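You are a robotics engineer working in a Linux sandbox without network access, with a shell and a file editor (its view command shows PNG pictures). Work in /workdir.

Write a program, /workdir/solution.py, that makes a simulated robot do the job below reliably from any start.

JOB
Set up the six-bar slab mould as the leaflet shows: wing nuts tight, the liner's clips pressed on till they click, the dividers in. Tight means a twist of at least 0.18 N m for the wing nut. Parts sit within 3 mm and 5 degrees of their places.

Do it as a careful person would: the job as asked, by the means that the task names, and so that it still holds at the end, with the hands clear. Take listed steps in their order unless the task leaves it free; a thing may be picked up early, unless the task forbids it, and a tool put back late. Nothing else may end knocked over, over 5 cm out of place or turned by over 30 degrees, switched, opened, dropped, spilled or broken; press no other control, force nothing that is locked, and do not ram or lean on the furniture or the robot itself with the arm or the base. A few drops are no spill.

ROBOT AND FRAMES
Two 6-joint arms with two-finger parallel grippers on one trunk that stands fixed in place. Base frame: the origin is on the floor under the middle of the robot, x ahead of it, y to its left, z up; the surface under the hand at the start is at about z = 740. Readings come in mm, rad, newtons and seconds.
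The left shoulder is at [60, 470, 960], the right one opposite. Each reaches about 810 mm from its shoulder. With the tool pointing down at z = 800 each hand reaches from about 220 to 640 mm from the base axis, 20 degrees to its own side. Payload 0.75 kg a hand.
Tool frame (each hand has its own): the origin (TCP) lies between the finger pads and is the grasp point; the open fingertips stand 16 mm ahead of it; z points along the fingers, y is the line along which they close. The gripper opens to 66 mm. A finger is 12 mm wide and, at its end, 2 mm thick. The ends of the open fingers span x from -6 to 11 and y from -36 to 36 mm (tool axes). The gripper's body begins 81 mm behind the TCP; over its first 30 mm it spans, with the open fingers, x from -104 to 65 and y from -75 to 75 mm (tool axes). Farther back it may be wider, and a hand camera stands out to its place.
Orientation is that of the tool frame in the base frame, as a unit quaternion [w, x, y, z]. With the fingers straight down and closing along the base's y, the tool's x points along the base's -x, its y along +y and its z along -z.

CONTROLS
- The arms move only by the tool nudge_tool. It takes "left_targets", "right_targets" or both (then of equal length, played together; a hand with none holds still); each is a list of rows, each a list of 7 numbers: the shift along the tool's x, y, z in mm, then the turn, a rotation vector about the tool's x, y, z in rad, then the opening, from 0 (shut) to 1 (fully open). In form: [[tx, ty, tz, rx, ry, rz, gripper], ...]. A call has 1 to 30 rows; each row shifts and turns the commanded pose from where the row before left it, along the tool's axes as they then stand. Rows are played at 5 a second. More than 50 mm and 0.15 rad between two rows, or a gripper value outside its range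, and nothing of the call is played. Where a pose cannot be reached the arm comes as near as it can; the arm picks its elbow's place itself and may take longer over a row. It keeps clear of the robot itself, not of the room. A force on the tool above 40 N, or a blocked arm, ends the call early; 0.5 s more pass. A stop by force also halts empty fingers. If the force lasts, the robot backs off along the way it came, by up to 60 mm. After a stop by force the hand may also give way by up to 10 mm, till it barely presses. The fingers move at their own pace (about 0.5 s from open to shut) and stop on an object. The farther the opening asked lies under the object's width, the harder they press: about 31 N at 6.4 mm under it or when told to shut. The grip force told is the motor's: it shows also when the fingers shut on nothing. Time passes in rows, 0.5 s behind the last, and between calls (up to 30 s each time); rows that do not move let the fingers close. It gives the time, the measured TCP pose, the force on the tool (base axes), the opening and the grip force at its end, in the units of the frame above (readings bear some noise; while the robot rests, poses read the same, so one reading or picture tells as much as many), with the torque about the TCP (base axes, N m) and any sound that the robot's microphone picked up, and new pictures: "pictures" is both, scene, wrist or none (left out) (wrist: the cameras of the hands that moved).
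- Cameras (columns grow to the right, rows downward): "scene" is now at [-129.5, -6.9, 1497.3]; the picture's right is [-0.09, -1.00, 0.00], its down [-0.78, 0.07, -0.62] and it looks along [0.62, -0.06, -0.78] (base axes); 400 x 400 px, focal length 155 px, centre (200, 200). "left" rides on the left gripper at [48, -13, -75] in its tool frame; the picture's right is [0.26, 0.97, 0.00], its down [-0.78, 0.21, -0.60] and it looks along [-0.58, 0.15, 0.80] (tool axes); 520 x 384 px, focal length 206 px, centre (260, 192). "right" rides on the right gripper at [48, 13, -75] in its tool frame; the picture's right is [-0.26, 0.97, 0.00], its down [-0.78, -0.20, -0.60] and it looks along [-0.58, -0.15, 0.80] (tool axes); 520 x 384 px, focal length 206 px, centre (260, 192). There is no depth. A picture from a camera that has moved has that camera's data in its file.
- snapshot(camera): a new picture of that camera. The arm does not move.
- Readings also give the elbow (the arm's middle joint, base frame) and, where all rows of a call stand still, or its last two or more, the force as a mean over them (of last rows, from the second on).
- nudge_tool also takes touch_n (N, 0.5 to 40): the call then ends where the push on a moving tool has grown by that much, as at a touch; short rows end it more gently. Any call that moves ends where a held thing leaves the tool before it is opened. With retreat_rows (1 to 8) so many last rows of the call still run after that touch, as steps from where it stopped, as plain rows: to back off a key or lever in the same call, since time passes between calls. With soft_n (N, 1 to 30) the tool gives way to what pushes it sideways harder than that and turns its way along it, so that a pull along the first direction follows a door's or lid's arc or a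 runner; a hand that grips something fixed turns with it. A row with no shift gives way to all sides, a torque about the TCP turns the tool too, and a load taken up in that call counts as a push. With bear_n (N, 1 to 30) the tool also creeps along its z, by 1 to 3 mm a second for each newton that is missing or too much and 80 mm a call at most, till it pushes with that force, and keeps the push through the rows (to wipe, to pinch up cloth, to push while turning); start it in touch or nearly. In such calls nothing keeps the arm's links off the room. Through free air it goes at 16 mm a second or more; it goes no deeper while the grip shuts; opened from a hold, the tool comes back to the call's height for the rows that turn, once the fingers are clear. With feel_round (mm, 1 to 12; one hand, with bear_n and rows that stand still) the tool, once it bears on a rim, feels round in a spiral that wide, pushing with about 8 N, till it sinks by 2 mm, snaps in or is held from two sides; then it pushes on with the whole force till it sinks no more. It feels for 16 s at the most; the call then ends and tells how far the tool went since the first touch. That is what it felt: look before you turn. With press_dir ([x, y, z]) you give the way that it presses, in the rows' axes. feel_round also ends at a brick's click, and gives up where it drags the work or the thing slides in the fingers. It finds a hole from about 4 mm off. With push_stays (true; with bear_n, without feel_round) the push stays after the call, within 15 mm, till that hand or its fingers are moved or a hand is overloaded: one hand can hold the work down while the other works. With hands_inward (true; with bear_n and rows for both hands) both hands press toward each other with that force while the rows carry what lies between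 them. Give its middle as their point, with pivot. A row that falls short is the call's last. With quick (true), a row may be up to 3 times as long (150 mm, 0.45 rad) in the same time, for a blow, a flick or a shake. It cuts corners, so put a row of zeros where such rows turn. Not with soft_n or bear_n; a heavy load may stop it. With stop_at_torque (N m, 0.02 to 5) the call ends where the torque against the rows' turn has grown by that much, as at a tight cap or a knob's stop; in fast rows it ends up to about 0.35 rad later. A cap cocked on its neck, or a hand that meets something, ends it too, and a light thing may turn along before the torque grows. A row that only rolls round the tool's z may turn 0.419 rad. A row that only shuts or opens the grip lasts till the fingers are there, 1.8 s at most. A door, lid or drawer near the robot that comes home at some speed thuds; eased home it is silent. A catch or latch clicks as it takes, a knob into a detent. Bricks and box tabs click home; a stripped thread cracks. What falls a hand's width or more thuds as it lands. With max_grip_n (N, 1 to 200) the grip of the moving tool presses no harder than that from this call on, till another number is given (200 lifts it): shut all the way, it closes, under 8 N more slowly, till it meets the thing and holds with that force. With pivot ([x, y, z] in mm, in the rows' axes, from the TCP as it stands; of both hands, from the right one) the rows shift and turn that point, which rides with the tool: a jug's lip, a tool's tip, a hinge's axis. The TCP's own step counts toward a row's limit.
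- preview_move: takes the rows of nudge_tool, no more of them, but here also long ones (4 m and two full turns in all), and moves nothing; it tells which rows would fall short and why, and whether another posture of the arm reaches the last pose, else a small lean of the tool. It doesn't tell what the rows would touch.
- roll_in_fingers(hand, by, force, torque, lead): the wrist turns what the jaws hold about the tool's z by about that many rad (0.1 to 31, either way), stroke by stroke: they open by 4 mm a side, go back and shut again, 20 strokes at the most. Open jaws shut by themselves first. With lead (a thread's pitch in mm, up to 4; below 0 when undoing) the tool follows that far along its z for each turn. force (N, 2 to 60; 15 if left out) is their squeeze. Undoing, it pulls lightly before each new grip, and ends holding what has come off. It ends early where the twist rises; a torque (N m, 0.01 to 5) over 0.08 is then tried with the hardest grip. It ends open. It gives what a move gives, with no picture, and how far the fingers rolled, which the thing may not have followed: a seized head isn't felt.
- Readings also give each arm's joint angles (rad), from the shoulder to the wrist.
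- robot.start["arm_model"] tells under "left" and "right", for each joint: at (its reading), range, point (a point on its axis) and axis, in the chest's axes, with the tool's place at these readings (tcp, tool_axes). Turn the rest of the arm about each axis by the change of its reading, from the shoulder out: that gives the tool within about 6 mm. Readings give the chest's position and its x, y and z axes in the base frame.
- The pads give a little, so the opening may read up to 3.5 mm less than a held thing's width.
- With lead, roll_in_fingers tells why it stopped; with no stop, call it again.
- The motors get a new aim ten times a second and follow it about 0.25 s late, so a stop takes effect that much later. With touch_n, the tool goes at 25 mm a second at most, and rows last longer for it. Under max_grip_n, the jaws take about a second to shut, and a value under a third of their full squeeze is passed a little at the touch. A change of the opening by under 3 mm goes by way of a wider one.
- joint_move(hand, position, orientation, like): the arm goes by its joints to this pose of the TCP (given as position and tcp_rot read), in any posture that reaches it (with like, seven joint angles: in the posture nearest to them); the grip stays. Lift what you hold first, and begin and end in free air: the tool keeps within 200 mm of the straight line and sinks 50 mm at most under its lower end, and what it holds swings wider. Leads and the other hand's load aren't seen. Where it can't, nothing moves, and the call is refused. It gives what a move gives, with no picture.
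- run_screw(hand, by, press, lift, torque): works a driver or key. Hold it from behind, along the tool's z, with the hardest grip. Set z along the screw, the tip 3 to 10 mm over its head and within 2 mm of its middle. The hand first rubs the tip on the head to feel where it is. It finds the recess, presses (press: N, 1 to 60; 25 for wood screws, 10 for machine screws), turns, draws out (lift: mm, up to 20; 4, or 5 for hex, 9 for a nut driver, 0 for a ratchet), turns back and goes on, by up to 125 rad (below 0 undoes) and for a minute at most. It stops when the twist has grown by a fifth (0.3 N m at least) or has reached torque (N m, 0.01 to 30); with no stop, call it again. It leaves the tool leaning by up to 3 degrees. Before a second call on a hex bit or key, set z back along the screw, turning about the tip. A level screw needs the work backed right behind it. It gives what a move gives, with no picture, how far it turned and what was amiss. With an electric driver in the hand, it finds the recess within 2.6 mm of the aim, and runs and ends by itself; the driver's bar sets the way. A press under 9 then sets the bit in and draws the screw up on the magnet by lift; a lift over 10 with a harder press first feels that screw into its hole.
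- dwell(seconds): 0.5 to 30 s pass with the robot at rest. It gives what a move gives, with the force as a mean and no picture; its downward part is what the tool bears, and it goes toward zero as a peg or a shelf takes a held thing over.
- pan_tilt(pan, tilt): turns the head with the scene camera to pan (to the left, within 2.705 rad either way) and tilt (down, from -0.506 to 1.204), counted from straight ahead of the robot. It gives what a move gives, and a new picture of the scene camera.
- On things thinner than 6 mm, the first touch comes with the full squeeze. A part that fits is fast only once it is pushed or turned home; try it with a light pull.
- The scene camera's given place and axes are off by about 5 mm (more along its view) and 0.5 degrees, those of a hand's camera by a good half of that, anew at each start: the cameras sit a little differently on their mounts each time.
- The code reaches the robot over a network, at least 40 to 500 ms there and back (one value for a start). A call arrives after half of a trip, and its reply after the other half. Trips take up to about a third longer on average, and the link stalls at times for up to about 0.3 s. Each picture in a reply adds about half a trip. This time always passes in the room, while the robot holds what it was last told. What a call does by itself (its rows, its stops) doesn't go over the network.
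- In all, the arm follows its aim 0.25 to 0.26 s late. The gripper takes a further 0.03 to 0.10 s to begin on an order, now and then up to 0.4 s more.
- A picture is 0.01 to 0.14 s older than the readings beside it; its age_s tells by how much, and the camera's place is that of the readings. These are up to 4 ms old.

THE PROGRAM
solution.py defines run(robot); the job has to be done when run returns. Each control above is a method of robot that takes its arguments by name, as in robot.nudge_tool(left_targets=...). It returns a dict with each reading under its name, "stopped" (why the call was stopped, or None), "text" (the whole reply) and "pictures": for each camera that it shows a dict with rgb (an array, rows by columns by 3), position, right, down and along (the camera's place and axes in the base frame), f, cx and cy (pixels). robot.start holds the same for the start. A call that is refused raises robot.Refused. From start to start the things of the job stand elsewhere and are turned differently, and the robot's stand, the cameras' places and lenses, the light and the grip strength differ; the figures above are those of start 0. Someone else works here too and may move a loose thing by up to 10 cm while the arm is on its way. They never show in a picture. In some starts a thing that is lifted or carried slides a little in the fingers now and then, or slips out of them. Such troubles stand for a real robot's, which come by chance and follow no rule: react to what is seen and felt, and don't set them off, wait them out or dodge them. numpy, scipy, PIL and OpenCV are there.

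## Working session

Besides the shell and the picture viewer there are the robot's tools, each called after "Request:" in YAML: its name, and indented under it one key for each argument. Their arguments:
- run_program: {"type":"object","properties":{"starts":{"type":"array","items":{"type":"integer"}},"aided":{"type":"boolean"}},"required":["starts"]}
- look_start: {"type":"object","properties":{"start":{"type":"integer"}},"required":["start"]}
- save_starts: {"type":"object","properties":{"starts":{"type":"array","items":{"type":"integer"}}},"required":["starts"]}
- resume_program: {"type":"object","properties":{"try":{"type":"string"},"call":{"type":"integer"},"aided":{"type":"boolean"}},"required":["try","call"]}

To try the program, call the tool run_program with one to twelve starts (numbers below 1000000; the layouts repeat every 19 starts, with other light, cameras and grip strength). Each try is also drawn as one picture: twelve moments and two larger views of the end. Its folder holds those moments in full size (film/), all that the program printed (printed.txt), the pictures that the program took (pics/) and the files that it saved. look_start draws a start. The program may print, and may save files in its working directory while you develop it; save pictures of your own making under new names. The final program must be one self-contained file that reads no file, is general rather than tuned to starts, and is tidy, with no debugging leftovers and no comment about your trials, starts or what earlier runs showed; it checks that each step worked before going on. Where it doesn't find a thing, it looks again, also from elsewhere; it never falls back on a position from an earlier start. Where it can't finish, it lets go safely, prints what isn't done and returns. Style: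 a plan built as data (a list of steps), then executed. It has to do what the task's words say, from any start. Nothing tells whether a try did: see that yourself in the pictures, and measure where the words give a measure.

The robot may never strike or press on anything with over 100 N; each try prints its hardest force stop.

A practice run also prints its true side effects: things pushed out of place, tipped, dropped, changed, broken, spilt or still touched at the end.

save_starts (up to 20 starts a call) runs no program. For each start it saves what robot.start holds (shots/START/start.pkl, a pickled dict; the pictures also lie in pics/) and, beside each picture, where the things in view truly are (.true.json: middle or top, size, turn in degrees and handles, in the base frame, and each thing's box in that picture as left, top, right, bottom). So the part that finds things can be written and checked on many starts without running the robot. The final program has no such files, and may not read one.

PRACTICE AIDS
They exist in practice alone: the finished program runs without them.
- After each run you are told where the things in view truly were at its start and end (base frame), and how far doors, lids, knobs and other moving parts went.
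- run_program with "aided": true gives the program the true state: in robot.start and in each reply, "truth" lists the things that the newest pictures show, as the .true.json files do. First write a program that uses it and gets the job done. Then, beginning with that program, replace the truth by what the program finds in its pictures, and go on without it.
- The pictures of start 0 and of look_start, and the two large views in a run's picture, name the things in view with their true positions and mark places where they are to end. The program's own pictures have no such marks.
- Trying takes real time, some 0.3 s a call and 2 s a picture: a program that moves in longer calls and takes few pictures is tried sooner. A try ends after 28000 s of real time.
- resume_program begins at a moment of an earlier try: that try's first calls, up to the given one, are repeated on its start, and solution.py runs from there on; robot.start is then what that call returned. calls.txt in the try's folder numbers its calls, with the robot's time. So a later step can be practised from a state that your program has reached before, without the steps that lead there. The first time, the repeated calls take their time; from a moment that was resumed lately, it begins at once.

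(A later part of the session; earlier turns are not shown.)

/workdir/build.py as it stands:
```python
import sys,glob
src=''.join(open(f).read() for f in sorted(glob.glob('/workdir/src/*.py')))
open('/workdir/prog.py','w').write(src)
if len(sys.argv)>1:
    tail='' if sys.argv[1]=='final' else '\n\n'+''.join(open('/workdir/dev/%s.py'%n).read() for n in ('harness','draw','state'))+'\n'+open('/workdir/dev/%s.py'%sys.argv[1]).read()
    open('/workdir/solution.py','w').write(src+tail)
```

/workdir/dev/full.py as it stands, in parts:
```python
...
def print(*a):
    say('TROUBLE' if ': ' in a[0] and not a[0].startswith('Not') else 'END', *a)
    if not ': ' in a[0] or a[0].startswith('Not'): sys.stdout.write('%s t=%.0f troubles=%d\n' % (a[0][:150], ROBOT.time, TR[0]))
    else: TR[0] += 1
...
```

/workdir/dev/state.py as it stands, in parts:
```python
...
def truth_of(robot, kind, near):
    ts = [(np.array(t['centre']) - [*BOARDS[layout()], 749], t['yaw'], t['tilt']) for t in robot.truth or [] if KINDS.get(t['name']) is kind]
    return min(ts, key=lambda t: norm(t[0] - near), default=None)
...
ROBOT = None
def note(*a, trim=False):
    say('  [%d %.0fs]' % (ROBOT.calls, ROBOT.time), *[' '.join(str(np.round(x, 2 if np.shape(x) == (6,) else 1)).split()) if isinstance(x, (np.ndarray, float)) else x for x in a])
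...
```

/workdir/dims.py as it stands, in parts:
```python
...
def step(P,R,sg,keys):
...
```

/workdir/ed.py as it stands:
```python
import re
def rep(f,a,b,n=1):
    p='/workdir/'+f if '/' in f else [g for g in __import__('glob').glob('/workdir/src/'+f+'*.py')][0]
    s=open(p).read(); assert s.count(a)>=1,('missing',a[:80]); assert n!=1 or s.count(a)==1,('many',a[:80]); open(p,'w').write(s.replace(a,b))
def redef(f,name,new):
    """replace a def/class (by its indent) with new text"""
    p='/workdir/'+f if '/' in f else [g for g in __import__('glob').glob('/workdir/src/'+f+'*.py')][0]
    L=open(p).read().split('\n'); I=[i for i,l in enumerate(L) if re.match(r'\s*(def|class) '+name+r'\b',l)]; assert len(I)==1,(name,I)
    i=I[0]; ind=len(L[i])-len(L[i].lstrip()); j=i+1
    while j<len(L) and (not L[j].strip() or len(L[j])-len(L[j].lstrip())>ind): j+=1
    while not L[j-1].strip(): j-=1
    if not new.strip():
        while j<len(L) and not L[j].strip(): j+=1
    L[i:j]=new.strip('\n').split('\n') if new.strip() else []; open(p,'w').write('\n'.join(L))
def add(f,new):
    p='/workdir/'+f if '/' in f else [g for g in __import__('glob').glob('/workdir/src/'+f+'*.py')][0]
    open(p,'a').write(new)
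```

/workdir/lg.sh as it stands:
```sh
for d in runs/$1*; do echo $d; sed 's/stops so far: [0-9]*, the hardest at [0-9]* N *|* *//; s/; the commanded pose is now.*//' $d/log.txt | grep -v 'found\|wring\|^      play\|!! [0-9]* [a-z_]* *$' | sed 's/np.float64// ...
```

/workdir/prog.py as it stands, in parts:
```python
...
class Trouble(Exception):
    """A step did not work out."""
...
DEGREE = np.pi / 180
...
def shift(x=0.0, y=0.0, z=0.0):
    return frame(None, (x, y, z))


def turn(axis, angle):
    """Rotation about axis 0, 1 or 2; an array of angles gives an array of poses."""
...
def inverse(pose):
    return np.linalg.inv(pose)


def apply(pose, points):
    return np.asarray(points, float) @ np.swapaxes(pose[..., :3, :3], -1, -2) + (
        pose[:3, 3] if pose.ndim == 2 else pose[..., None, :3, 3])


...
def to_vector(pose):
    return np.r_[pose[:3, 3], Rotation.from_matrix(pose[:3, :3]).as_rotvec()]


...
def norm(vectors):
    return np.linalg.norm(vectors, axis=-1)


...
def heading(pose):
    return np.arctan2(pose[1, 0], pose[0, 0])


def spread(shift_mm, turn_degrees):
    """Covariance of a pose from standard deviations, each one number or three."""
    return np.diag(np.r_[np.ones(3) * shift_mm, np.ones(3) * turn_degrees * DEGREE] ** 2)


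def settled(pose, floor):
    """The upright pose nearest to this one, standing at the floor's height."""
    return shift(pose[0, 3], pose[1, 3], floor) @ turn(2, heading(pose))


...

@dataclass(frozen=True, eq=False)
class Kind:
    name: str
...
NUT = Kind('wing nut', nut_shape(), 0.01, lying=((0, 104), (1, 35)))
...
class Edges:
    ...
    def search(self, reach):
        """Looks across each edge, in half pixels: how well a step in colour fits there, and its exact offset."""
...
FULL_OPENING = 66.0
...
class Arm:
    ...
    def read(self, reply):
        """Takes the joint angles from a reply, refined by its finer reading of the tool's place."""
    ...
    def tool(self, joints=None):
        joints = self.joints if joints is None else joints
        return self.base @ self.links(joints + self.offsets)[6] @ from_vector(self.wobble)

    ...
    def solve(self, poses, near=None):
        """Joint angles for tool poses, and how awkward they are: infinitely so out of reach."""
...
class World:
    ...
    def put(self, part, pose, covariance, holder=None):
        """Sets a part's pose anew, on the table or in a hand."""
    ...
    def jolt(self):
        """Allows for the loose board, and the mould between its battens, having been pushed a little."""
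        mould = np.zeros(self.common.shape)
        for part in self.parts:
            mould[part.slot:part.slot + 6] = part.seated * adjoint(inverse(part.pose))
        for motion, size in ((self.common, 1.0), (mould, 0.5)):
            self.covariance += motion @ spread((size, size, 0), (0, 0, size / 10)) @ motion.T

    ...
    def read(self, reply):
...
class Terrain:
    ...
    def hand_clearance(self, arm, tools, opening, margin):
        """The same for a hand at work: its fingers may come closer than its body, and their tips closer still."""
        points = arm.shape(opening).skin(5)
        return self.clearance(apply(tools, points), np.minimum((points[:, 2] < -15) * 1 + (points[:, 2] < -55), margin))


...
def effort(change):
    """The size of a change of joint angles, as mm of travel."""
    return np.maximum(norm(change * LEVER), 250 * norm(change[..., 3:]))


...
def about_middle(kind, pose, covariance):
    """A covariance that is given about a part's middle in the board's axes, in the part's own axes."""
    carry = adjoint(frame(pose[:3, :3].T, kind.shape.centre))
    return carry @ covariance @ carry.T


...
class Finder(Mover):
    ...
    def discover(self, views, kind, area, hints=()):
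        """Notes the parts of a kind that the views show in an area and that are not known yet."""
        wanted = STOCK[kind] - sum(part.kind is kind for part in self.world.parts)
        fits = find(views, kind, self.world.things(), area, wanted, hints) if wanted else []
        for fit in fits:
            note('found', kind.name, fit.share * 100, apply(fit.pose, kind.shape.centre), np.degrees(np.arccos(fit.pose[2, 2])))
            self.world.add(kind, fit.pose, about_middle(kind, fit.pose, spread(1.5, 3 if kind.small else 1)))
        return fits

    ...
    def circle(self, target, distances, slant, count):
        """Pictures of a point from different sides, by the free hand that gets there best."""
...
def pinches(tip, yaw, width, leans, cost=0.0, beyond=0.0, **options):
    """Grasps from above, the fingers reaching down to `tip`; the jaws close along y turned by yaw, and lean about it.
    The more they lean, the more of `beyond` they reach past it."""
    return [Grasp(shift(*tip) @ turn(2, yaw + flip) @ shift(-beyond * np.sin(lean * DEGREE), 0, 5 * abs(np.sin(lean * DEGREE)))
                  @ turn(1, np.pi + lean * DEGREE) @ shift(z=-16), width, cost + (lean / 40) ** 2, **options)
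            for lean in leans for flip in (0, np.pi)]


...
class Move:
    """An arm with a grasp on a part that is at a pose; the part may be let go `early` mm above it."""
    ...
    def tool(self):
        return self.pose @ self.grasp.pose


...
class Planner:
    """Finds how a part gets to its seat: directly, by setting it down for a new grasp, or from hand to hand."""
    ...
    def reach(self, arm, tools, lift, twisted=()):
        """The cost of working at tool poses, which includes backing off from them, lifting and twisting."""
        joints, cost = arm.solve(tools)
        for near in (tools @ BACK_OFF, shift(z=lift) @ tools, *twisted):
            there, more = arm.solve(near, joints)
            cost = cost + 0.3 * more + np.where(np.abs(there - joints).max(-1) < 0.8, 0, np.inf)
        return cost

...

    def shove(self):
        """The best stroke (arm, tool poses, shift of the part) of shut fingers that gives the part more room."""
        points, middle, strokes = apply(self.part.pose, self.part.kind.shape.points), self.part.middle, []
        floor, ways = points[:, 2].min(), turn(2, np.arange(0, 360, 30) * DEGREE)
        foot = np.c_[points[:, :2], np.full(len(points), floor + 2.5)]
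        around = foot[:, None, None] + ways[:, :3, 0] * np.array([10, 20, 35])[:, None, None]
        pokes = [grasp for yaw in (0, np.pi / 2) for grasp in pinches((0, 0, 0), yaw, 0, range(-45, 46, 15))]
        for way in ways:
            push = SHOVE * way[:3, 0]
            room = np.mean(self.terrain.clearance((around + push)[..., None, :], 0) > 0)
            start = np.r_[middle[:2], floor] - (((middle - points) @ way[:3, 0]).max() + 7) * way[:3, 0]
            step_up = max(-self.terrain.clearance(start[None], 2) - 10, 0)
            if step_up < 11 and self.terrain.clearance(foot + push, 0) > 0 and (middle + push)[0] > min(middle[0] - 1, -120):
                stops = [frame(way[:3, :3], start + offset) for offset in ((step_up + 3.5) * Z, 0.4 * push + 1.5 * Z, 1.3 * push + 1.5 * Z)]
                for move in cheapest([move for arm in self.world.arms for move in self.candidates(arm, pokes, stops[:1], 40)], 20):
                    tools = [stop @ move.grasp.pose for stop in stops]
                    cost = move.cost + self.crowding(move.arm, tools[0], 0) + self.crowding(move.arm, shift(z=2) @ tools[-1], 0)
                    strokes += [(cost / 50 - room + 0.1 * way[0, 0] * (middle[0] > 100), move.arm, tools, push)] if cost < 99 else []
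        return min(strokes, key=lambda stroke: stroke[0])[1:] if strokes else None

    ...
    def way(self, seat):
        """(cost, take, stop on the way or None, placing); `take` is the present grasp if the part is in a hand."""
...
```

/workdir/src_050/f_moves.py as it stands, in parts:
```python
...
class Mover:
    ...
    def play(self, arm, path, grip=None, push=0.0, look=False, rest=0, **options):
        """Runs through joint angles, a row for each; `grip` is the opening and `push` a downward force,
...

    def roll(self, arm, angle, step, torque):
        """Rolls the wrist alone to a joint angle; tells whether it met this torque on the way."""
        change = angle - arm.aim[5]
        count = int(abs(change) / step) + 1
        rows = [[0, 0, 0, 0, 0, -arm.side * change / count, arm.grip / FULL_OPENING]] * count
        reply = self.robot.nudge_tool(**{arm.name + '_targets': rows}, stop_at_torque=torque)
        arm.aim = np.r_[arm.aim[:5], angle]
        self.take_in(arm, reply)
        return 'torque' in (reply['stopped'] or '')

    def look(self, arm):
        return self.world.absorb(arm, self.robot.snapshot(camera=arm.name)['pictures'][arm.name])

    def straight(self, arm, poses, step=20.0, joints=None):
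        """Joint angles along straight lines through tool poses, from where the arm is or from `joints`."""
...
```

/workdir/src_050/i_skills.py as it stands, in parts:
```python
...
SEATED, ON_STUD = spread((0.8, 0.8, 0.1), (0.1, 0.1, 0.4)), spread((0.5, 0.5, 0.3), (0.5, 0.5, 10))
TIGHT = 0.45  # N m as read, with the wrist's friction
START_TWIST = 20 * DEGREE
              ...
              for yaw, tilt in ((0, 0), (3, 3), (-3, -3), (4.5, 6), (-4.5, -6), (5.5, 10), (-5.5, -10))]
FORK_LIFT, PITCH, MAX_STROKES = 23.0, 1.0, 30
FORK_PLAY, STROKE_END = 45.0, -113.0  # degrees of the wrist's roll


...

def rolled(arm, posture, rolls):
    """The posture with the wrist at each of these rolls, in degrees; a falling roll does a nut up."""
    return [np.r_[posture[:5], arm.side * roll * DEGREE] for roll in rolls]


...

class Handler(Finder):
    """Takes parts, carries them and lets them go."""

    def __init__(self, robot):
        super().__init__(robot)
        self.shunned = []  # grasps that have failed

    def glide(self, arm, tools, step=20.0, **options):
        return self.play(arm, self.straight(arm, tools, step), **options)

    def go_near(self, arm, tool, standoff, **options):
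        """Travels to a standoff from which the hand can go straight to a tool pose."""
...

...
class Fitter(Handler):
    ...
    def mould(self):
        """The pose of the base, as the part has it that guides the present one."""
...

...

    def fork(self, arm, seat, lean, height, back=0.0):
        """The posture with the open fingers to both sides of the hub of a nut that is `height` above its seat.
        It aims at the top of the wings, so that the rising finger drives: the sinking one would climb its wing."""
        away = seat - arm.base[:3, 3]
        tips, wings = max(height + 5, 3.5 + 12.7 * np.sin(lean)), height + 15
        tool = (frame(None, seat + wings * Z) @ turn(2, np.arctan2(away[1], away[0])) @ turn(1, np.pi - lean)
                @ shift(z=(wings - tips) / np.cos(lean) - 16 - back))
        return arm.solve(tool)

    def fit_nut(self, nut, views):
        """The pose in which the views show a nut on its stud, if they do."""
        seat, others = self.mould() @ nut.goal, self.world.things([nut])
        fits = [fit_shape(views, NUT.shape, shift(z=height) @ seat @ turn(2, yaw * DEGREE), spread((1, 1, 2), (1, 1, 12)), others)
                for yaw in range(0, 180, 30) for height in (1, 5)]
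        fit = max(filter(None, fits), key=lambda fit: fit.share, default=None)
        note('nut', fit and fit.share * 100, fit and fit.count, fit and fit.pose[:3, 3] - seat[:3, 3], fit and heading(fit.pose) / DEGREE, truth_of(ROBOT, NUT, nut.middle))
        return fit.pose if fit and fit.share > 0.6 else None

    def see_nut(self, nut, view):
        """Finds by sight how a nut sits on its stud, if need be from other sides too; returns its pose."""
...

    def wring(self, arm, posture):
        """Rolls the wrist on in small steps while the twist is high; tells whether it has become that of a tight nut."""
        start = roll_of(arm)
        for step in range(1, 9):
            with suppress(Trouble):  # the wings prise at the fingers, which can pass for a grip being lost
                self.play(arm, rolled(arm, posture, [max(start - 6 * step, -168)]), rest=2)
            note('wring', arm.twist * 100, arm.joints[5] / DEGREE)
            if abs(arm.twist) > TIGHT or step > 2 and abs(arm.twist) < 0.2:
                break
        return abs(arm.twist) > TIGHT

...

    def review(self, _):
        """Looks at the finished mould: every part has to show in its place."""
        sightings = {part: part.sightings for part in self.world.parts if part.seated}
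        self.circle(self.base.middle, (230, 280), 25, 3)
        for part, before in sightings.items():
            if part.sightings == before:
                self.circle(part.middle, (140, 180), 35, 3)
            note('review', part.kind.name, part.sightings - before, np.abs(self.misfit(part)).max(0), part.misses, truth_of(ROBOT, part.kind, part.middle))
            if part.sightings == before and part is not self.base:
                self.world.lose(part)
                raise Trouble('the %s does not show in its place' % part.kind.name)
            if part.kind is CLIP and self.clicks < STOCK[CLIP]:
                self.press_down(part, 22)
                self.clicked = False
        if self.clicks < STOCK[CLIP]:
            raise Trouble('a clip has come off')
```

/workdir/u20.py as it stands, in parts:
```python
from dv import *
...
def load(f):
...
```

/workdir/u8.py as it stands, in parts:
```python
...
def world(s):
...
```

```bash
cd /workdir && cp -r src src_050b && export OMP_NUM_THREADS=1 && cat > e30.py <<'E'
from ed import *
import re
rep('h_','''@dataclass
class Seat:''','''TWIST_GRASPS = [grasp for off in (-1, 0, 1) for grasp in  # of a nut on its stud: on the hub, or from wing tip to wing tip
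                pinches((0, 0, 1.5), 25 * off * DEGREE, 12.6, range(-50, 51, 10), 0.2 * abs(off), 6.5)
                + pinches((0, 0, 2.0), (90 + 7 * off) * DEGREE, 35, range(-50, 51, 10), 0.3 + 0.6 * abs(off), 9.5)]
TWIST_STEP = 5 * DEGREE


@dataclass
class Seat:''')
rep('h_','''    def shove(self):
        """The best stroke''','''    def twisting(self, arm, holds):
        """For grasps of the nut on its stud: the arm's postures as it does the nut up, and how many it can reach."""
        path, able = [arm.solve(self.part.pose @ holds)[0]], []
        for steps in range(66):
            joints, cost = arm.solve(self.part.pose @ turn(2, -steps * TWIST_STEP) @ holds, path[-1])
            able.append((cost < 2.2) & (np.abs(joints - path[-1]).max(-1) < 0.25))
            path.append(joints)
        return np.array(path[1:]), np.cumprod(able, 0).sum(0)

    def free_twist(self, arm, grasp):
        """Those of these postures, for one grasp, in which the hand has room."""
        path, count = self.twisting(arm, grasp.pose)
        free = self.terrain.hand_clearance(arm, shift(z=2) @ arm.tool(path[:count]), grasp.opening, 1) > 0
        return path[:np.cumprod(free).sum()]

    def twist(self):
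        """The best move from which a hand can do up the nut on its stud a good way."""
        holds, moves = np.array([grasp.pose for grasp in TWIST_GRASPS]), []
        for arm in self.world.arms:
            path, counts = self.twisting(arm, holds)
            costs = 0.3 * self.reach(arm, self.part.pose @ holds, 0) + effort(path[0] - arm.joints) / 2000 + [
                grasp.cost + 2 * self.shunned.count(grasp) for grasp in TWIST_GRASPS]
            moves += [(cost - 4 * np.log(count), Move(arm, grasp, self.part.pose, cost))
                      for grasp, cost, count in zip(TWIST_GRASPS, costs, counts) if count > 3 and np.isfinite(cost)]
        least, best = np.inf, None
        for bound, move in sorted(moves, key=lambda entry: entry[0]):
            count = len(self.free_twist(move.arm, move.grasp)) if bound < least else 0
            if count > 3 and move.cost - 4 * np.log(count) < least:
                least, best = move.cost - 4 * np.log(count), move
        return best

    def shove(self):
        """The best stroke''')
E
python3 e30.py && python3 build.py full && cat > u23.py <<'E'
from u20 import *
import time,sys
for run,calls in (('050_start38',332),('050_start39',None),('050_start48',348),('050_start42',329)):
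  import glob,re
  L=[l for l in open('runs/%s/log.txt'%run) if l.startswith('STEP tighten')]
  for l in {l[:30]:l for l in reversed(L)}.values():
    c=int(re.search(r'\[(\d+) ',l)[1])
    f,st=load('%s/state_%03d.pkl'%(run,c)); seat=apply(f.base.pose,st.place[:3])
    nut=min((p for p in f.world.parts if p.kind is NUT and p.seated),key=lambda p:norm(p.middle-seat))
    out=[];t=time.process_time();tot=0
    nut.place=settled(nut.pose,seat[2]+1)
    for k in range(8):
        pl=Planner(f.world,nut); m=pl.twist()
        if m is None: out.append('none'); break
        path=pl.free_twist(m.arm,m.grasp); a=(len(path)-1)*5; tot+=a
        out.append('%s%s%d/%d'%(m.arm.name[0],'H' if m.grasp.width<20 else 'T',a,round(np.degrees(np.arccos(-m.tool[2,2])))))
        m.arm.joints=path[-1]; nut.place=nut.place@turn(2,-a*DEGREE)
    print(run,st.name[12:22],' '.join(out),'strokes %.0f'%(2160/max(tot,1)*8),'cpu %.1f'%((time.process_time()-t)/8))
E
python3 u23.py
```

```text
050_start38 far left w lH40/40 lT65/40 lH65/40 lH50/40 lT65/40 lH65/40 lH50/40 lT65/40 strokes 37 cpu 0.3
050_start38 near right rH320/10 rT295/10 rH295/10 rH325/10 rH325/20 rT315/10 rH295/10 rH325/10 strokes 7 cpu 0.1
050_start38 near left  lH325/0 lH325/0 lT305/0 lH295/0 lH325/0 lT280/0 lH295/0 lH325/0 strokes 7 cpu 0.1
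050_start39 far right  rH55/40 rT65/40 rH90/40 rT90/40 rH90/40 rT90/40 rH90/40 rT90/40 strokes 26 cpu 0.1
050_start39 far left w lH40/40 lT65/40 lH65/40 lH50/40 lT65/40 lH65/40 lH50/40 lT65/40 strokes 37 cpu 0.1
050_start39 near right rH290/0 rH325/10 rT280/0 rH295/0 rH325/10 rT280/0 rH295/0 rH325/10 strokes 7 cpu 0.1
050_start39 near left  lH325/0 lH325/0 lT305/0 lH295/0 lH325/0 lT280/0 lH295/0 lH325/0 strokes 7 cpu 0.1
050_start48 far left w lH50/40 lT65/40 lH90/40 lT90/40 lH90/40 lT90/40 lH90/40 lT90/40 strokes 26 cpu 0.1
050_start48 near right rH325/0 rT275/0 rH295/0 rH325/0 rT280/0 rH295/0 rH325/0 rT280/0 strokes 7 cpu 0.1
050_start48 near left  lT305/0 lH295/0 lH325/10 lT280/0 lH295/0 lH325/10 lT280/0 lH295/0 strokes 7 cpu 0.1
050_start42 far right  rH320/0 rH325/0 rT305/0 rH295/0 rH325/0 rT280/0 rH295/0 rH325/0 strokes 7 cpu 0.1
050_start42 far left w lT135/20 lH115/20 lH130/20 lT115/20 lH115/20 lH130/20 lT115/20 lH115/20 strokes 18 cpu 0.1
050_start42 near right rT315/10 rH295/10 rH325/0 rT280/10 rH295/10 rH325/0 rT280/10 rH295/10 strokes 7 cpu 0.1
050_start42 near left  lT315/0 lH295/0 lH325/10 lT280/0 lH295/0 lH325/10 lT280/0 lH295/0 strokes 7 cpu 0.1
```

```bash
cd /workdir && export OMP_NUM_THREADS=1 && cat > e31.py <<'E'
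from ed import *
import re
s=open('src/h_plan.py').read()
s=s.replace('range(-50, 51, 10), 0.2','TWIST_LEANS, 0.2').replace('range(-50, 51, 10), 0.3','TWIST_LEANS, 0.3').replace('TWIST_GRASPS = [','TWIST_LEANS = (-46, -42, -36, -30, -20, -10, 0, 10, 20, 30, 36, 42, 46)\nTWIST_GRASPS = [').replace('max(-1) < 0.25))','max(-1) < 0.33))').replace('4 * np.log(count)','6 * np.log(count)')
open('src/h_plan.py','w').write(s)
E
python3 e31.py; python3 build.py full; python3 u23.py | grep far
```

```text
050_start38 far left w lH45/46 lT70/42 lH85/46 lT90/46 lH90/46 lT90/46 lH90/46 lT90/46 strokes 27 cpu 0.3
050_start39 far right  rH55/36 rT75/42 rH80/36 rT90/42 rH90/36 rT90/42 rH90/36 rT90/42 strokes 26 cpu 0.1
050_start39 far left w lH50/46 lT60/42 lH70/46 lH50/46 lT60/42 lH70/46 lH50/46 lT60/42 strokes 37 cpu 0.1
050_start48 far left w lH55/42 lT65/42 lH90/42 lT90/42 lH90/42 lT90/42 lH90/42 lT90/42 strokes 26 cpu 0.1
050_start42 far right  rH320/0 rH325/0 rT305/0 rH295/0 rH325/0 rT280/0 rH295/0 rH325/0 strokes 7 cpu 0.1
050_start42 far left w lT140/30 lH110/20 lH130/20 lT115/20 lH115/20 lH130/20 lT115/20 lH115/20 strokes 18 cpu 0.1
```

```bash
cd /workdir && export OMP_NUM_THREADS=1 && cat ed.py && cat > e32.py <<'E'
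from ed import *
import re
s=open('src/i_skills.py').read()
a=s.index('    def fork(self'); b=s.index('    def fit_nut(')
s=s[:a]+s[b:]
a=s.index('    def wring(self'); b=s.index('    def review(')
s=s[:a]+'''    def turn_nut(self, arm, path, **options):
        """Runs through postures with the fingers shut on a nut; tells whether nothing has stopped the hand."""
        try:
            self.play(arm, path, **options)
        except Trouble:
            if not re.search('torque|left the tool', self.reply['stopped'] or ''):
                raise
        note('turn', len(path), arm.twist * 100, self.reply[arm.name + '_ft_torque'] * 100, self.reply[arm.name + '_force'], arm.opening, (arm.tool() - arm.tool(path[-1]))[:3, 3])
        return not self.reply['stopped']

    def wring(self, arm, path):
        """Turns on in small steps while the twist is high; tells whether it has become that of a tight nut."""
        enough = ROLL_FRICTION + TIGHT * -arm.tool()[2, 2]
        for count, joints in enumerate(path[effort(path - arm.joints).argmin() + 1:][:12]):
            self.turn_nut(arm, [joints], rest=2)
            if abs(arm.twist) > enough or count > 2 and abs(arm.twist) < 0.15:
                break
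        return abs(arm.twist) > enough

    def stroke(self, nut, move, height):
        """Pinches a nut on its stud, does it up as far as the arm can and lets go; tells whether it is tight."""
        arm, grasp, tight = move.arm, move.grasp, False
        way_in = self.straight(arm, [nut.pose @ grasp.pose], 10)
        self.play(arm, way_in + [None] * 3, grip=[TWIST_OPENING] * (len(way_in) + 1) + [0, 0])
        path, start = Planner(self.world, nut).free_twist(arm, grasp), arm.tool()
        note('stroke', arm.name, float(height), grasp.width, arm.opening, 'lean', np.degrees(np.arccos(-arm.tool()[2, 2])), len(path) * 5 - 5, to_vector(inverse(arm.tool()) @ nut.pose @ grasp.pose)[:3], truth_of(ROBOT, NUT, nut.middle))
        if abs(arm.opening + 1 - grasp.width) < 4 and len(path) > 1:
            fast = int(np.clip((height - 0.5) / PITCH * 2 * np.pi / TWIST_STEP, 0, len(path) - 1))
            rows = np.r_[np.arange(fast, 0, -3)[::-1], np.arange(fast + 1, len(path))].astype(int)
            if not self.turn_nut(arm, path[rows], stop_at_torque=0.25) or abs(arm.twist) > 0.2:
                tight = self.wring(arm, path)
            nut.place = nut.place @ turn(2, heading(arm.tool() @ inverse(start)))
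        else:
            self.shunned.append(grasp)
        with suppress(Trouble):
            self.play(arm, [arm.joints, None], grip=[0, TWIST_OPENING])
        self.glide(arm, [arm.tool() @ TWIST_STANDOFF], grip=TWIST_OPENING)
        self.world.jolt()
        return tight

    def tighten(self, step):
        """Does a nut up stroke by stroke, and sees before each one how far it has come."""
        self.guide, seat = self.base, apply(self.base.pose, step.place[:3])
        nut = min((part for part in self.world.parts if part.kind is NUT and part.seated), key=lambda part: norm(part.middle - seat))
        height = nut.pose[2, 3] - seat[2]
        for _ in range(MAX_STROKES):
            move, before = Planner(self.world, nut, self.shunned).twist(), heading(nut.pose)
            if move is None:
                raise Trouble('no hand can turn the wing nut')
            view = self.go_near(move.arm, move.tool, move.tool @ TWIST_STANDOFF, grip=FULL_OPENING, look=True)
            pose = self.see_nut(nut, view)
            lag = (heading(pose) - before + np.pi / 2) % np.pi - np.pi / 2
            place = self.mould() @ shift(*step.place[:3])
            self.world.put(nut, shift(*place[:2, 3], seat[2] + max(height, 0)) @ turn(2, before + lag), ON_STUD)
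            note('lag', lag / DEGREE)
            if abs(lag) < 15 * DEGREE and effort(move.arm.joints - move.arm.solve(move.tool, move.arm.joints)[0]) < 70:
                if self.stroke(nut, move, height):
                    break
            height -= PITCH * ((before - heading(nut.pose) + 0.3) % (2 * np.pi) - 0.3) / (2 * np.pi) * (abs(lag) < 15 * DEGREE)
        else:
            raise Trouble('the wing nut does not come down')
        pose = self.see_nut(nut, *self.circle(nut.middle, (130, 170), 60, 1))
        self.world.put(nut, settled(pose, np.clip(pose[2, 3], seat[2], seat[2] + 6)), ON_STUD)
        if pose[2, 3] > seat[2] + 3:
            raise Trouble('the wing nut is not down yet')
        return nut

'''+s[b:]
a=s.index('def rolled('); b=s.index('class Handler(')
s=s[:a]+s[b:]
s=s.replace('''FORK_LIFT, PITCH, MAX_STROKES = 23.0, 1.0, 30
FORK_PLAY, STROKE_END = 45.0, -113.0  # degrees of the wrist's roll
''','''PITCH, MAX_STROKES = 1.0, 60
TWIST_OPENING, TWIST_STANDOFF = 50.0, shift(z=-30)
''').replace("TIGHT = 0.45  # N m as read, with the wrist's friction","TIGHT, ROLL_FRICTION = 0.33, 0.12  # N m")
open('src/i_skills.py','w').write(s)
s=open('src/f_moves.py').read()
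a=s.index('    def roll(self'); b=s.index('    def look(self')
open('src/f_moves.py','w').write(s[:a]+s[b:])
rep('g_','''            self.world.add(kind, fit.pose, about_middle(kind, fit.pose, spread(1.5, 3 if kind.small else 1)))''','''            pose = max((fit.pose @ twin for twin in kind.twins), key=lambda pose: pose[2, 2])
            self.world.add(kind, pose, about_middle(kind, pose, spread(1.5, 3 if kind.small else 1)))''')
E
python3 e32.py; python3 build.py full; python3 -c "import prog"; cat > skip.txt <<'E'
{None:{'cap':620,'give':2,'skip':(2,3,4,5,6,7,8,11,12,13,14,15,16,17,18,19,20,21)},
 42:{'cap':620,'give':2,'skip':(1,3,4,9,10,11,12,13,14,15,16,17,18,19,20,21)},
 43:{'cap':620,'give':2,'skip':(1,3,4,9,10,11,12,13,14,15,16,17,18,19,20,21)}}
E
```

```text
import re
def rep(f,a,b,n=1):
    p='/workdir/'+f if '/' in f else [g for g in __import__('glob').glob('/workdir/src/'+f+'*.py')][0]
    s=open(p).read(); assert s.count(a)>=1,('missing',a[:80]); assert n!=1 or s.count(a)==1,('many',a[:80]); open(p,'w').write(s.replace(a,b))
def redef(f,name,new):
    """replace a def/class (by its indent) with new text"""
    p='/workdir/'+f if '/' in f else [g for g in __import__('glob').glob('/workdir/src/'+f+'*.py')][0]
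    L=open(p).read().split('\n'); I=[i for i,l in enumerate(L) if re.match(r'\s*(def|class) '+name+r'\b',l)]; assert len(I)==1,(name,I)
    i=I[0]; ind=len(L[i])-len(L[i].lstrip()); j=i+1
    while j<len(L) and (not L[j].strip() or len(L[j])-len(L[j].lstrip())>ind): j+=1
    while not L[j-1].strip(): j-=1
    if not new.strip():
        while j<len(L) and not L[j].strip(): j+=1
    L[i:j]=new.strip('\n').split('\n') if new.strip() else []; open(p,'w').write('\n'.join(L))
def add(f,new):
    p='/workdir/'+f if '/' in f else [g for g in __import__('glob').glob('/workdir/src/'+f+'*.py')][0]
    open(p,'a').write(new)
```

Request:
run_program:
  starts: [38,39,45,49,42,43]
  aided: true

```text
start 38: the program ran to its end; ended at 440 s after 173 calls; force stops 0; side effects: none; picture: runs/051_start38/film.png
truly, at the start (base frame, mm): long wall middle [482.0, 115.0, 780.0], turned 0.0 degrees; end wall middle [552.0, 230.0, 780.0], turned 0.0 degrees; long wall middle [603.0, 361.0, 771.0], turned 172.0 degrees; end wall middle [552.0, 290.0, 780.0], turned 0.0 degrees; small liner middle [584.0, -451.0, 780.0], turned -159.0 degrees; long divider middle [447.0, -380.0, 780.0], turned -90.0 degrees; short divider middle [402.0, -380.0, 780.0], turned -90.0 degrees; short divider middle [357.0, -380.0, 780.0], turned -90.0 degrees; wing nut middle [295.0, 356.0, 749.0], turned 29.0 degrees; wing nut middle [292.0, 166.0, 749.0], turned -96.0 degrees; liner clip middle [335.0, 257.0, 763.0], turned -168.0 degrees; liner clip middle [312.0, 72.0, 759.0], turned 20.0 degrees; liner clip middle [339.0, -275.0, 759.0], turned 85.0 degrees; liner clip middle [346.0, -212.0, 763.0], turned 142.0 degrees; slab mould board middle [482.0, -80.0, 755.0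], turned -90.0 degrees; mould base middle [522.0, -80.0, 791.0], turned -90.0 degrees
truly, at the end (base frame, mm): long wall middle [596.0, -79.0, 794.0], turned 90.0 degrees; end wall middle [552.0, 230.0, 780.0], turned 0.0 degrees; long wall middle [603.0, 361.0, 771.0], turned 172.0 degrees; end wall middle [552.0, 290.0, 780.0], turned 0.0 degrees; small liner middle [584.0, -451.0, 780.0], turned -159.0 degrees; long divider middle [447.0, -380.0, 780.0], turned -90.0 degrees; short divider middle [402.0, -380.0, 780.0], turned -90.0 degrees; short divider middle [357.0, -380.0, 780.0], turned -90.0 degrees; wing nut middle [596.0, 49.0, 840.0], turned -64.0 degrees; liner clip middle [335.0, 257.0, 763.0], turned -168.0 degrees; liner clip middle [312.0, 72.0, 759.0], turned 19.0 degrees; liner clip middle [339.0, -275.0, 759.0], turned 85.0 degrees; liner clip middle [346.0, -212.0, 763.0], turned 142.0 degrees
gave up tighten the far left wing nut
The mould is set up. t=439 troubles=2

start 39: the program ran to its end; ended at 513 s after 222 calls; force stops 0; side effects: none; picture: runs/051_start39/film.png
truly, at the start (base frame, mm): long wall middle [532.0, 165.0, 780.0], turned 0.0 degrees; end wall middle [602.0, 280.0, 780.0], turned 0.0 degrees; long wall middle [625.0, 209.0, 780.0], turned -2.0 degrees; end wall middle [602.0, 340.0, 780.0], turned 0.0 degrees; small liner middle [671.0, -388.0, 780.0], turned 113.0 degrees; long divider middle [497.0, -330.0, 780.0], turned -90.0 degrees; short divider middle [452.0, -330.0, 780.0], turned -90.0 degrees; short divider middle [407.0, -330.0, 780.0], turned -90.0 degrees; wing nut middle [345.0, 127.0, 749.0], turned 58.0 degrees; wing nut middle [345.0, 64.0, 749.0], turned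 151.0 degrees; wing nut middle [442.0, 439.0, 749.0], turned 131.0 degrees; liner clip middle [364.0, 302.0, 759.0], turned -127.0 degrees; liner clip middle [387.0, 17.0, 759.0], turned -77.0 degrees; liner clip middle [379.0, -175.0, 759.0], turned -51.0 degrees; slab mould board middle [532.0, -30.0, 755.0], turned -90.0 degrees; mould base middle [572.0, -30.0, 791.0], turned -90.0 degrees
truly, at the end (base frame, mm): long wall middle [645.0, -30.0, 794.0], turned -90.0 degrees; end wall middle [602.0, 280.0, 780.0], turned 0.0 degrees; long wall middle [625.0, 209.0, 780.0], turned -1.0 degrees; end wall middle [602.0, 340.0, 780.0], turned 0.0 degrees; small liner middle [671.0, -388.0, 780.0], turned 113.0 degrees; long divider middle [497.0, -330.0, 780.0], turned -90.0 degrees; short divider middle [452.0, -330.0, 780.0], turned -90.0 degrees; short divider middle [407.0, -330.0, 780.0], turned -90.0 degrees; wing nut middle [645.0, 98.0, 841.0], turned -35.0 degrees; liner clip middle [364.0, 302.0, 759.0], turned -127.0 degrees; liner clip middle [387.0, 17.0, 759.0], turned -77.0 degrees; liner clip middle [379.0, -175.0, 759.0], turned -51.0 degrees; liner clip middle [535.0, -356.0, 763.0], turned -70.0 degrees
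gave up tighten the far left wing nut
The mould is set up. t=512 troubles=2

start 45: the program ran to its end; ended at 778 s after 340 calls; force stops 1, the hardest at 40 N; side effects: none; picture: runs/051_start45/film.png
truly, at the start (base frame, mm): long wall middle [532.0, 215.0, 780.0], turned 0.0 degrees; end wall middle [602.0, 330.0, 780.0], turned 0.0 degrees; long wall middle [532.0, 270.0, 780.0], turned 0.0 degrees; end wall middle [602.0, 390.0, 780.0], turned 0.0 degrees; small liner middle [677.0, -330.0, 780.0], turned -134.0 degrees; long divider middle [497.0, -280.0, 780.0], turned -90.0 degrees; short divider middle [452.0, -280.0, 780.0], turned -90.0 degrees; short divider middle [407.0, -280.0, 780.0], turned -90.0 degrees; wing nut middle [356.0, 376.0, 749.0], turned 91.0 degrees; wing nut middle [544.0, 424.0, 758.0], turned 147.0 degrees; wing nut middle [586.0, 525.0, 749.0], turned -141.0 degrees; wing nut middle [644.0, 430.0, 758.0], turned -169.0 degrees; liner clip middle [354.0, 109.0, 754.0], turned 10.0 degrees; liner clip middle [366.0, -118.0, 759.0], turned -90.0 degrees; liner clip middle [355.0, -232.0, 754.0], turned 7.0 degrees; liner clip middle [438.0, 140.0, 763.0], turned -3.0 degrees
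truly, at the end (base frame, mm): long wall middle [647.0, 20.0, 794.0], turned -91.0 degrees; end wall middle [602.0, 330.0, 780.0], turned 0.0 degrees; long wall middle [532.0, 270.0, 780.0], turned 0.0 degrees; end wall middle [602.0, 390.0, 780.0], turned 0.0 degrees; small liner middle [677.0, -330.0, 780.0], turned -134.0 degrees; long divider middle [497.0, -280.0, 780.0], turned -90.0 degrees; short divider middle [452.0, -280.0, 780.0], turned -90.0 degrees; short divider middle [407.0, -280.0, 780.0], turned -90.0 degrees; wing nut middle [355.0, 376.0, 749.0], turned 92.0 degrees; wing nut middle [647.0, 147.0, 835.0], turned 126.0 degrees; liner clip middle [354.0, 109.0, 754.0], turned 10.0 degrees; liner clip middle [366.0, -118.0, 759.0], turned -90.0 degrees; liner clip middle [355.0, -232.0, 754.0], turned 7.0 degrees; liner clip middle [438.0, 140.0, 763.0], turned -3.0 degrees; mould base middle [572.0, 20.0, 791.0], turned -91.0 degrees; slab mould board middle [532.0, 20.0, 755.0], turned -90.0 degrees
cut t=778

start 49: the program ran to its end; ended at 454 s after 197 calls; force stops 0; side effects: none; picture: runs/051_start49/film.png
truly, at the start (base frame, mm): long wall middle [482.0, 215.0, 780.0], turned 0.0 degrees; end wall middle [552.0, 330.0, 780.0], turned 0.0 degrees; long wall middle [482.0, 270.0, 780.0], turned 0.0 degrees; end wall middle [552.0, 390.0, 780.0], turned 0.0 degrees; small liner middle [559.0, -302.0, 780.0], turned -73.0 degrees; long divider middle [447.0, -280.0, 780.0], turned -90.0 degrees; short divider middle [402.0, -280.0, 780.0], turned -90.0 degrees; short divider middle [357.0, -280.0, 780.0], turned -90.0 degrees; wing nut middle [385.0, 350.0, 758.0], turned 167.0 degrees; wing nut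 middle [428.0, 431.0, 758.0], turned -115.0 degrees; wing nut middle [323.0, 457.0, 749.0], turned 12.0 degrees; liner clip middle [346.0, -144.0, 763.0], turned 12.0 degrees; liner clip middle [356.0, 135.0, 763.0], turned -61.0 degrees; liner clip middle [297.0, -282.0, 754.0], turned -77.0 degrees; liner clip middle [300.0, -56.0, 754.0], turned 110.0 degrees; slab mould board middle [482.0, 20.0, 755.0], turned -90.0 degrees
truly, at the end (base frame, mm): long wall middle [482.0, 215.0, 780.0], turned 0.0 degrees; end wall middle [552.0, 330.0, 780.0], turned 0.0 degrees; long wall middle [597.0, 21.0, 794.0], turned -90.0 degrees; end wall middle [552.0, 390.0, 780.0], turned 0.0 degrees; small liner middle [559.0, -302.0, 780.0], turned -73.0 degrees; long divider middle [447.0, -280.0, 780.0], turned -90.0 degrees; short divider middle [402.0, -280.0, 780.0], turned -90.0 degrees; short divider middle [357.0, -280.0, 780.0], turned -90.0 degrees; wing nut middle [596.0, 149.0, 835.0], turned -59.0 degrees; liner clip middle [346.0, -144.0, 763.0], turned 12.0 degrees; liner clip middle [356.0, 135.0, 763.0], turned -61.0 degrees; liner clip middle [297.0, -282.0, 754.0], turned -77.0 degrees; liner clip middle [300.0, -56.0, 754.0], turned 110.0 degrees
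The mould is set up. t=454 troubles=0

start 42: the program ran to its end; ended at 528 s after 203 calls; force stops 0; side effects: none; picture: runs/051_start42/film.png
truly, at the start (base frame, mm): long wall middle [432.0, 165.0, 780.0], turned 0.0 degrees; end wall middle [502.0, 280.0, 780.0], turned 0.0 degrees; long wall middle [374.0, 241.0, 780.0], turned 3.0 degrees; end wall middle [502.0, 340.0, 780.0], turned 0.0 degrees; small liner middle [576.0, -370.0, 780.0], turned -175.0 degrees; long divider middle [397.0, -330.0, 780.0], turned -90.0 degrees; short divider middle [352.0, -330.0, 780.0], turned -90.0 degrees; short divider middle [307.0, -330.0, 780.0], turned -90.0 degrees; wing nut middle [363.0, 388.0, 758.0], turned 31.0 degrees; liner clip middle [314.0, -128.0, 763.0], turned 177.0 degrees; liner clip middle [267.0, -11.0, 759.0], turned 165.0 degrees; liner clip middle [262.0, 80.0, 754.0], turned -1.0 degrees; liner clip middle [261.0, -297.0, 754.0], turned -5.0 degrees; slab mould board middle [432.0, -30.0, 755.0], turned -90.0 degrees; mould base middle [472.0, -30.0, 791.0], turned -90.0 degrees
truly, at the end (base frame, mm): long wall middle [398.0, -31.0, 794.0], turned -90.0 degrees; end wall middle [502.0, 280.0, 780.0], turned 0.0 degrees; long wall middle [374.0, 241.0, 780.0], turned 3.0 degrees; end wall middle [502.0, 340.0, 780.0], turned 0.0 degrees; small liner middle [576.0, -370.0, 780.0], turned -175.0 degrees; long divider middle [397.0, -330.0, 780.0], turned -90.0 degrees; short divider middle [352.0, -330.0, 780.0], turned -90.0 degrees; short divider middle [307.0, -330.0, 780.0], turned -90.0 degrees; wing nut middle [397.0, -158.0, 835.0], turned 69.0 degrees; liner clip middle [314.0, -128.0, 763.0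], turned 177.0 degrees; liner clip middle [267.0, -11.0, 759.0], turned 165.0 degrees; liner clip middle [262.0, 80.0, 754.0], turned -1.0 degrees; liner clip middle [261.0, -297.0, 754.0], turned -5.0 degrees
The mould is set up. t=528 troubles=0

start 43: the program ran to its end; ended at 544 s after 218 calls; force stops 0; side effects: none; picture: runs/051_start43/film.png
truly, at the start (base frame, mm): long wall middle [482.0, 215.0, 780.0], turned 0.0 degrees; end wall middle [552.0, 330.0, 780.0], turned 0.0 degrees; long wall middle [482.0, 270.0, 780.0], turned 0.0 degrees; end wall middle [552.0, 390.0, 780.0], turned 0.0 degrees; small liner middle [629.0, -352.0, 780.0], turned 17.0 degrees; long divider middle [447.0, -280.0, 780.0], turned -90.0 degrees; short divider middle [402.0, -280.0, 780.0], turned -90.0 degrees; short divider middle [357.0, -280.0, 780.0], turned -90.0 degrees; wing nut middle [478.0, 444.0, 758.0], turned 150.0 degrees; wing nut middle [602.0, 427.0, 758.0], turned -101.0 degrees; wing nut middle [356.0, 322.0, 758.0], turned -135.0 degrees; liner clip middle [306.0, 394.0, 754.0], turned 110.0 degrees; liner clip middle [388.0, 159.0, 763.0], turned -21.0 degrees; liner clip middle [417.0, 317.0, 763.0], turned 53.0 degrees; liner clip middle [307.0, -89.0, 754.0], turned 66.0 degrees; slab mould board middle [482.0, 20.0, 755.0], turned -90.0 degrees
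truly, at the end (base frame, mm): long wall middle [449.0, 20.0, 794.0], turned -91.0 degrees; end wall middle [552.0, 330.0, 780.0], turned 0.0 degrees; long wall middle [482.0, 270.0, 780.0], turned 0.0 degrees; end wall middle [552.0, 390.0, 780.0], turned 0.0 degrees; small liner middle [629.0, -352.0, 780.0], turned 17.0 degrees; long divider middle [447.0, -280.0, 780.0], turned -90.0 degrees; short divider middle [402.0, -280.0, 780.0], turned -90.0 degrees; short divider middle [357.0, -280.0, 780.0], turned -90.0 degrees; wing nut middle [447.0, -107.0, 835.0], turned -71.0 degrees; liner clip middle [306.0, 394.0, 754.0], turned 110.0 degrees; liner clip middle [388.0, 159.0, 763.0], turned -21.0 degrees; liner clip middle [417.0, 317.0, 763.0], turned 53.0 degrees; liner clip middle [307.0, -89.0, 754.0], turned 66.0 degrees
The mould is set up. t=544 troubles=0
```

```bash
cd /workdir; t(){ awk '/STEP tighten/{f=1} f' runs/$1/log.txt | sed 's/array//g; s/np.float64//g; s/; the commanded pose.*//; s/nudge_tool stopped in//' | cut -c1-150; }; t 051_start38 | head -70
```

```text
STEP tighten the far left wing nut [86 238s cpu 52 mem 413]
  [88 246s] nut 64.7 165 [-0.7 0.2 6.8] 101.5 (([114., 129.,  91.]), 101.0, 0)
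  [88 246s] lag 1.5
  [89 249s] nut 58.4 159 [0.2 0.4 6.3] 100.4 (([114., 129.,  91.]), 101.0, 0)
  [91 256s] nut 79.2 226 [0.1 0.3 6.3] 99.9 (([114., 129.,  91.]), 101.0, 0)
  [91 256s] lag -1.5
  [92 261s] nut 59.3 161 [-1. -0.1 6.7] 103.6 (([114., 129.,  91.]), 101.0, 0)
  [94 268s] nut 79.1 226 [0.3 0.2 6.5] 100.1 (([114., 129.,  91.]), 101.0, 0)
  [94 268s] lag 0.1
  [95 273s] nut 53.6 151 [-1.4 0. 7.2] -80.1 (([114., 129.,  91.]), 101.0, 0)
  [97 280s] nut 80.4 216 [-0.1 0.3 6.3] 100.7 (([114., 129.,  91.]), 101.0, 0)
  [97 280s] lag 0.6
  [98 285s] nut 69.7 146 [-0.1 0.3 6.5] -83.3 (([114., 129.,  91.]), 101.0, 0)
  [98 285s] lag -4.0
  [99 287s] nut 62.3 149 [-0.6 0.3 6.6] -79.2 (([114., 129.,  91.]), 101.0, 0)
  [99 287s] lag 4.2
  [100 290s] nut 68.6 150 [0. 0.3 6.3] -81.9 (([114., 129.,  91.]), 101.0, 0)
  [100 290s] lag -2.8
  [101 293s] stroke left 6.0 35 32.3 lean 45.7 85 [-0.7 0.1 -0.9] (([114., 128.,  91.]), 103.0, 0)
  [102 296s] turn 6 35.9 [0.16, -0.52, 0.04, 0.16, -0.52, 0.04, 0.16, -0.52, 0.04, 0.16, -0.52, 0.04, 0.16, -0.52, 0.04, 0.16, -0.52, 0.04, 0.16, -0.5
  [105 301s] nut 82.8 120 [-0.1 0.2 6.1] -159.1 (([114., 129.,  91.]), 20.0, 0)
TROUBLE tighten the far left wing nut: the wing nut is not down yet
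STEP tighten the far left wing nut [105 301s cpu 60 mem 413]
  [106 306s] nut 71.3 122 [-0.3 0.6 6.3] -160.1 (([114., 129.,  91.]), 20.0, 0)
  [106 306s] lag -1.0
  [107 308s] nut 82.5 125 [-0.3 0.6 6.3] -160.2 (([114., 129.,  91.]), 20.0, 0)
  [107 308s] lag -0.0
  [108 311s] stroke left 6.0 12.6 11.2 lean 46.0 80 [-0.7 -0.3 -0.5] (([114., 129.,  91.]), 17.0, 0)
  [109 314s] turn 6 1.2 [0.19, -0.01, 0.01, 0.19, -0.01, 0.01, 0.19, -0.01, 0.01, 0.19, -0.01, 0.01, 0.19, -0.01, 0.01, 0.19, -0.01, 0.01, 0.19, -0.01
  [112 320s] nut 84.8 126 [0.3 0.3 5.6] 115.6 (([114., 129.,  91.]), -64.0, 0)
  [112 320s] lag -4.6
  [113 322s] nut 87.5 129 [0.4 0.3 5.5] 115.7 (([114., 129.,  91.]), -64.0, 0)
  [113 322s] lag 0.0
  [114 324s] nut 88.1 127 [0.3 0.2 5.6] 115.7 (([114., 129.,  91.]), -64.0, 0)
  [114 324s] lag 0.0
  [115 326s] nut 87.8 126 [0.2 0.2 5.5] 115.8 (([114., 129.,  91.]), -64.0, 0)
  [115 326s] lag 0.1
  [116 328s] nut 90.1 128 [0.5 0.2 5.4] 115.6 (([114., 129.,  91.]), -64.0, 0)
  [116 328s] lag -0.2
  [117 330s] nut 86.2 127 [0.3 0. 5.4] 115.4 (([114., 129.,  91.]), -64.0, 0)
  [117 330s] lag -0.2
  [118 332s] nut 88.1 134 [-0.1 0.4 5.6] 116.0 (([114., 129.,  91.]), -64.0, 0)
  [118 332s] lag 0.6
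  [119 334s] nut 87.9 128 [0.2 0.2 5.7] 115.8 (([114., 129.,  91.]), -64.0, 0)
  [119 334s] lag -0.2
  [120 336s] nut 86.3 132 [ 0.3 -0.2 5.4] 115.4 (([114., 129.,  91.]), -64.0, 0)
  [120 336s] lag -0.3
  [121 338s] nut 86.6 126 [0.5 0.1 5.4] 115.7 (([114., 129.,  91.]), -64.0, 0)
  [121 338s] lag 0.3
  [122 340s] nut 88.1 130 [0.5 0.1 5.2] 115.6 (([114., 129.,  91.]), -64.0, 0)
  [122 340s] lag -0.1
  [123 342s] nut 87.3 131 [0.1 0.2 5.4] 115.9 (([114., 129.,  91.]), -64.0, 0)
  [123 342s] lag 0.3
  [124 344s] nut 88.6 130 [-0. 0.2 5.6] 116.1 (([114., 129.,  91.]), -64.0, 0)
  [124 344s] lag 0.1
  [125 346s] nut 86.1 128 [0.4 0.1 5.5] 115.6 (([114., 129.,  91.]), -64.0, 0)
  [125 346s] lag -0.4
  [126 348s] nut 87.5 128 [0.4 0.3 5.1] 115.6 (([114., 129.,  91.]), -64.0, 0)
  [126 348s] lag -0.0
  [127 350s] nut 84.9 130 [ 0.3 -0.1 5.6] 115.8 (([114., 129.,  91.]), -64.0, 0)
  [127 350s] lag 0.1
  [128 352s] nut 87.2 128 [ 0.4 -0.1 5.4] 115.7 (([114., 129.,  91.]), -64.0, 0)
  [128 352s] lag -0.1
  [129 354s] nut 88.5 136 [-0.1 0.1 5.9] 115.9 (([114., 129.,  91.]), -64.0, 0)
  [129 354s] lag 0.2
  [130 356s] nut 88.1 126 [ 0.5 -0.1 5.2] 115.8 (([114., 129.,  91.]), -64.0, 0)
  [130 356s] lag -0.1
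  [131 358s] nut 86.1 133 [-0.2 0.1 5.5] 115.9 (([114., 129.,  91.]), -64.0, 0)
  [131 358s] lag 0.1
  [132 360s] nut 87.3 124 [ 0.4 -0. 5.4] 115.6 (([114., 129.,  91.]), -64.0, 0)
```

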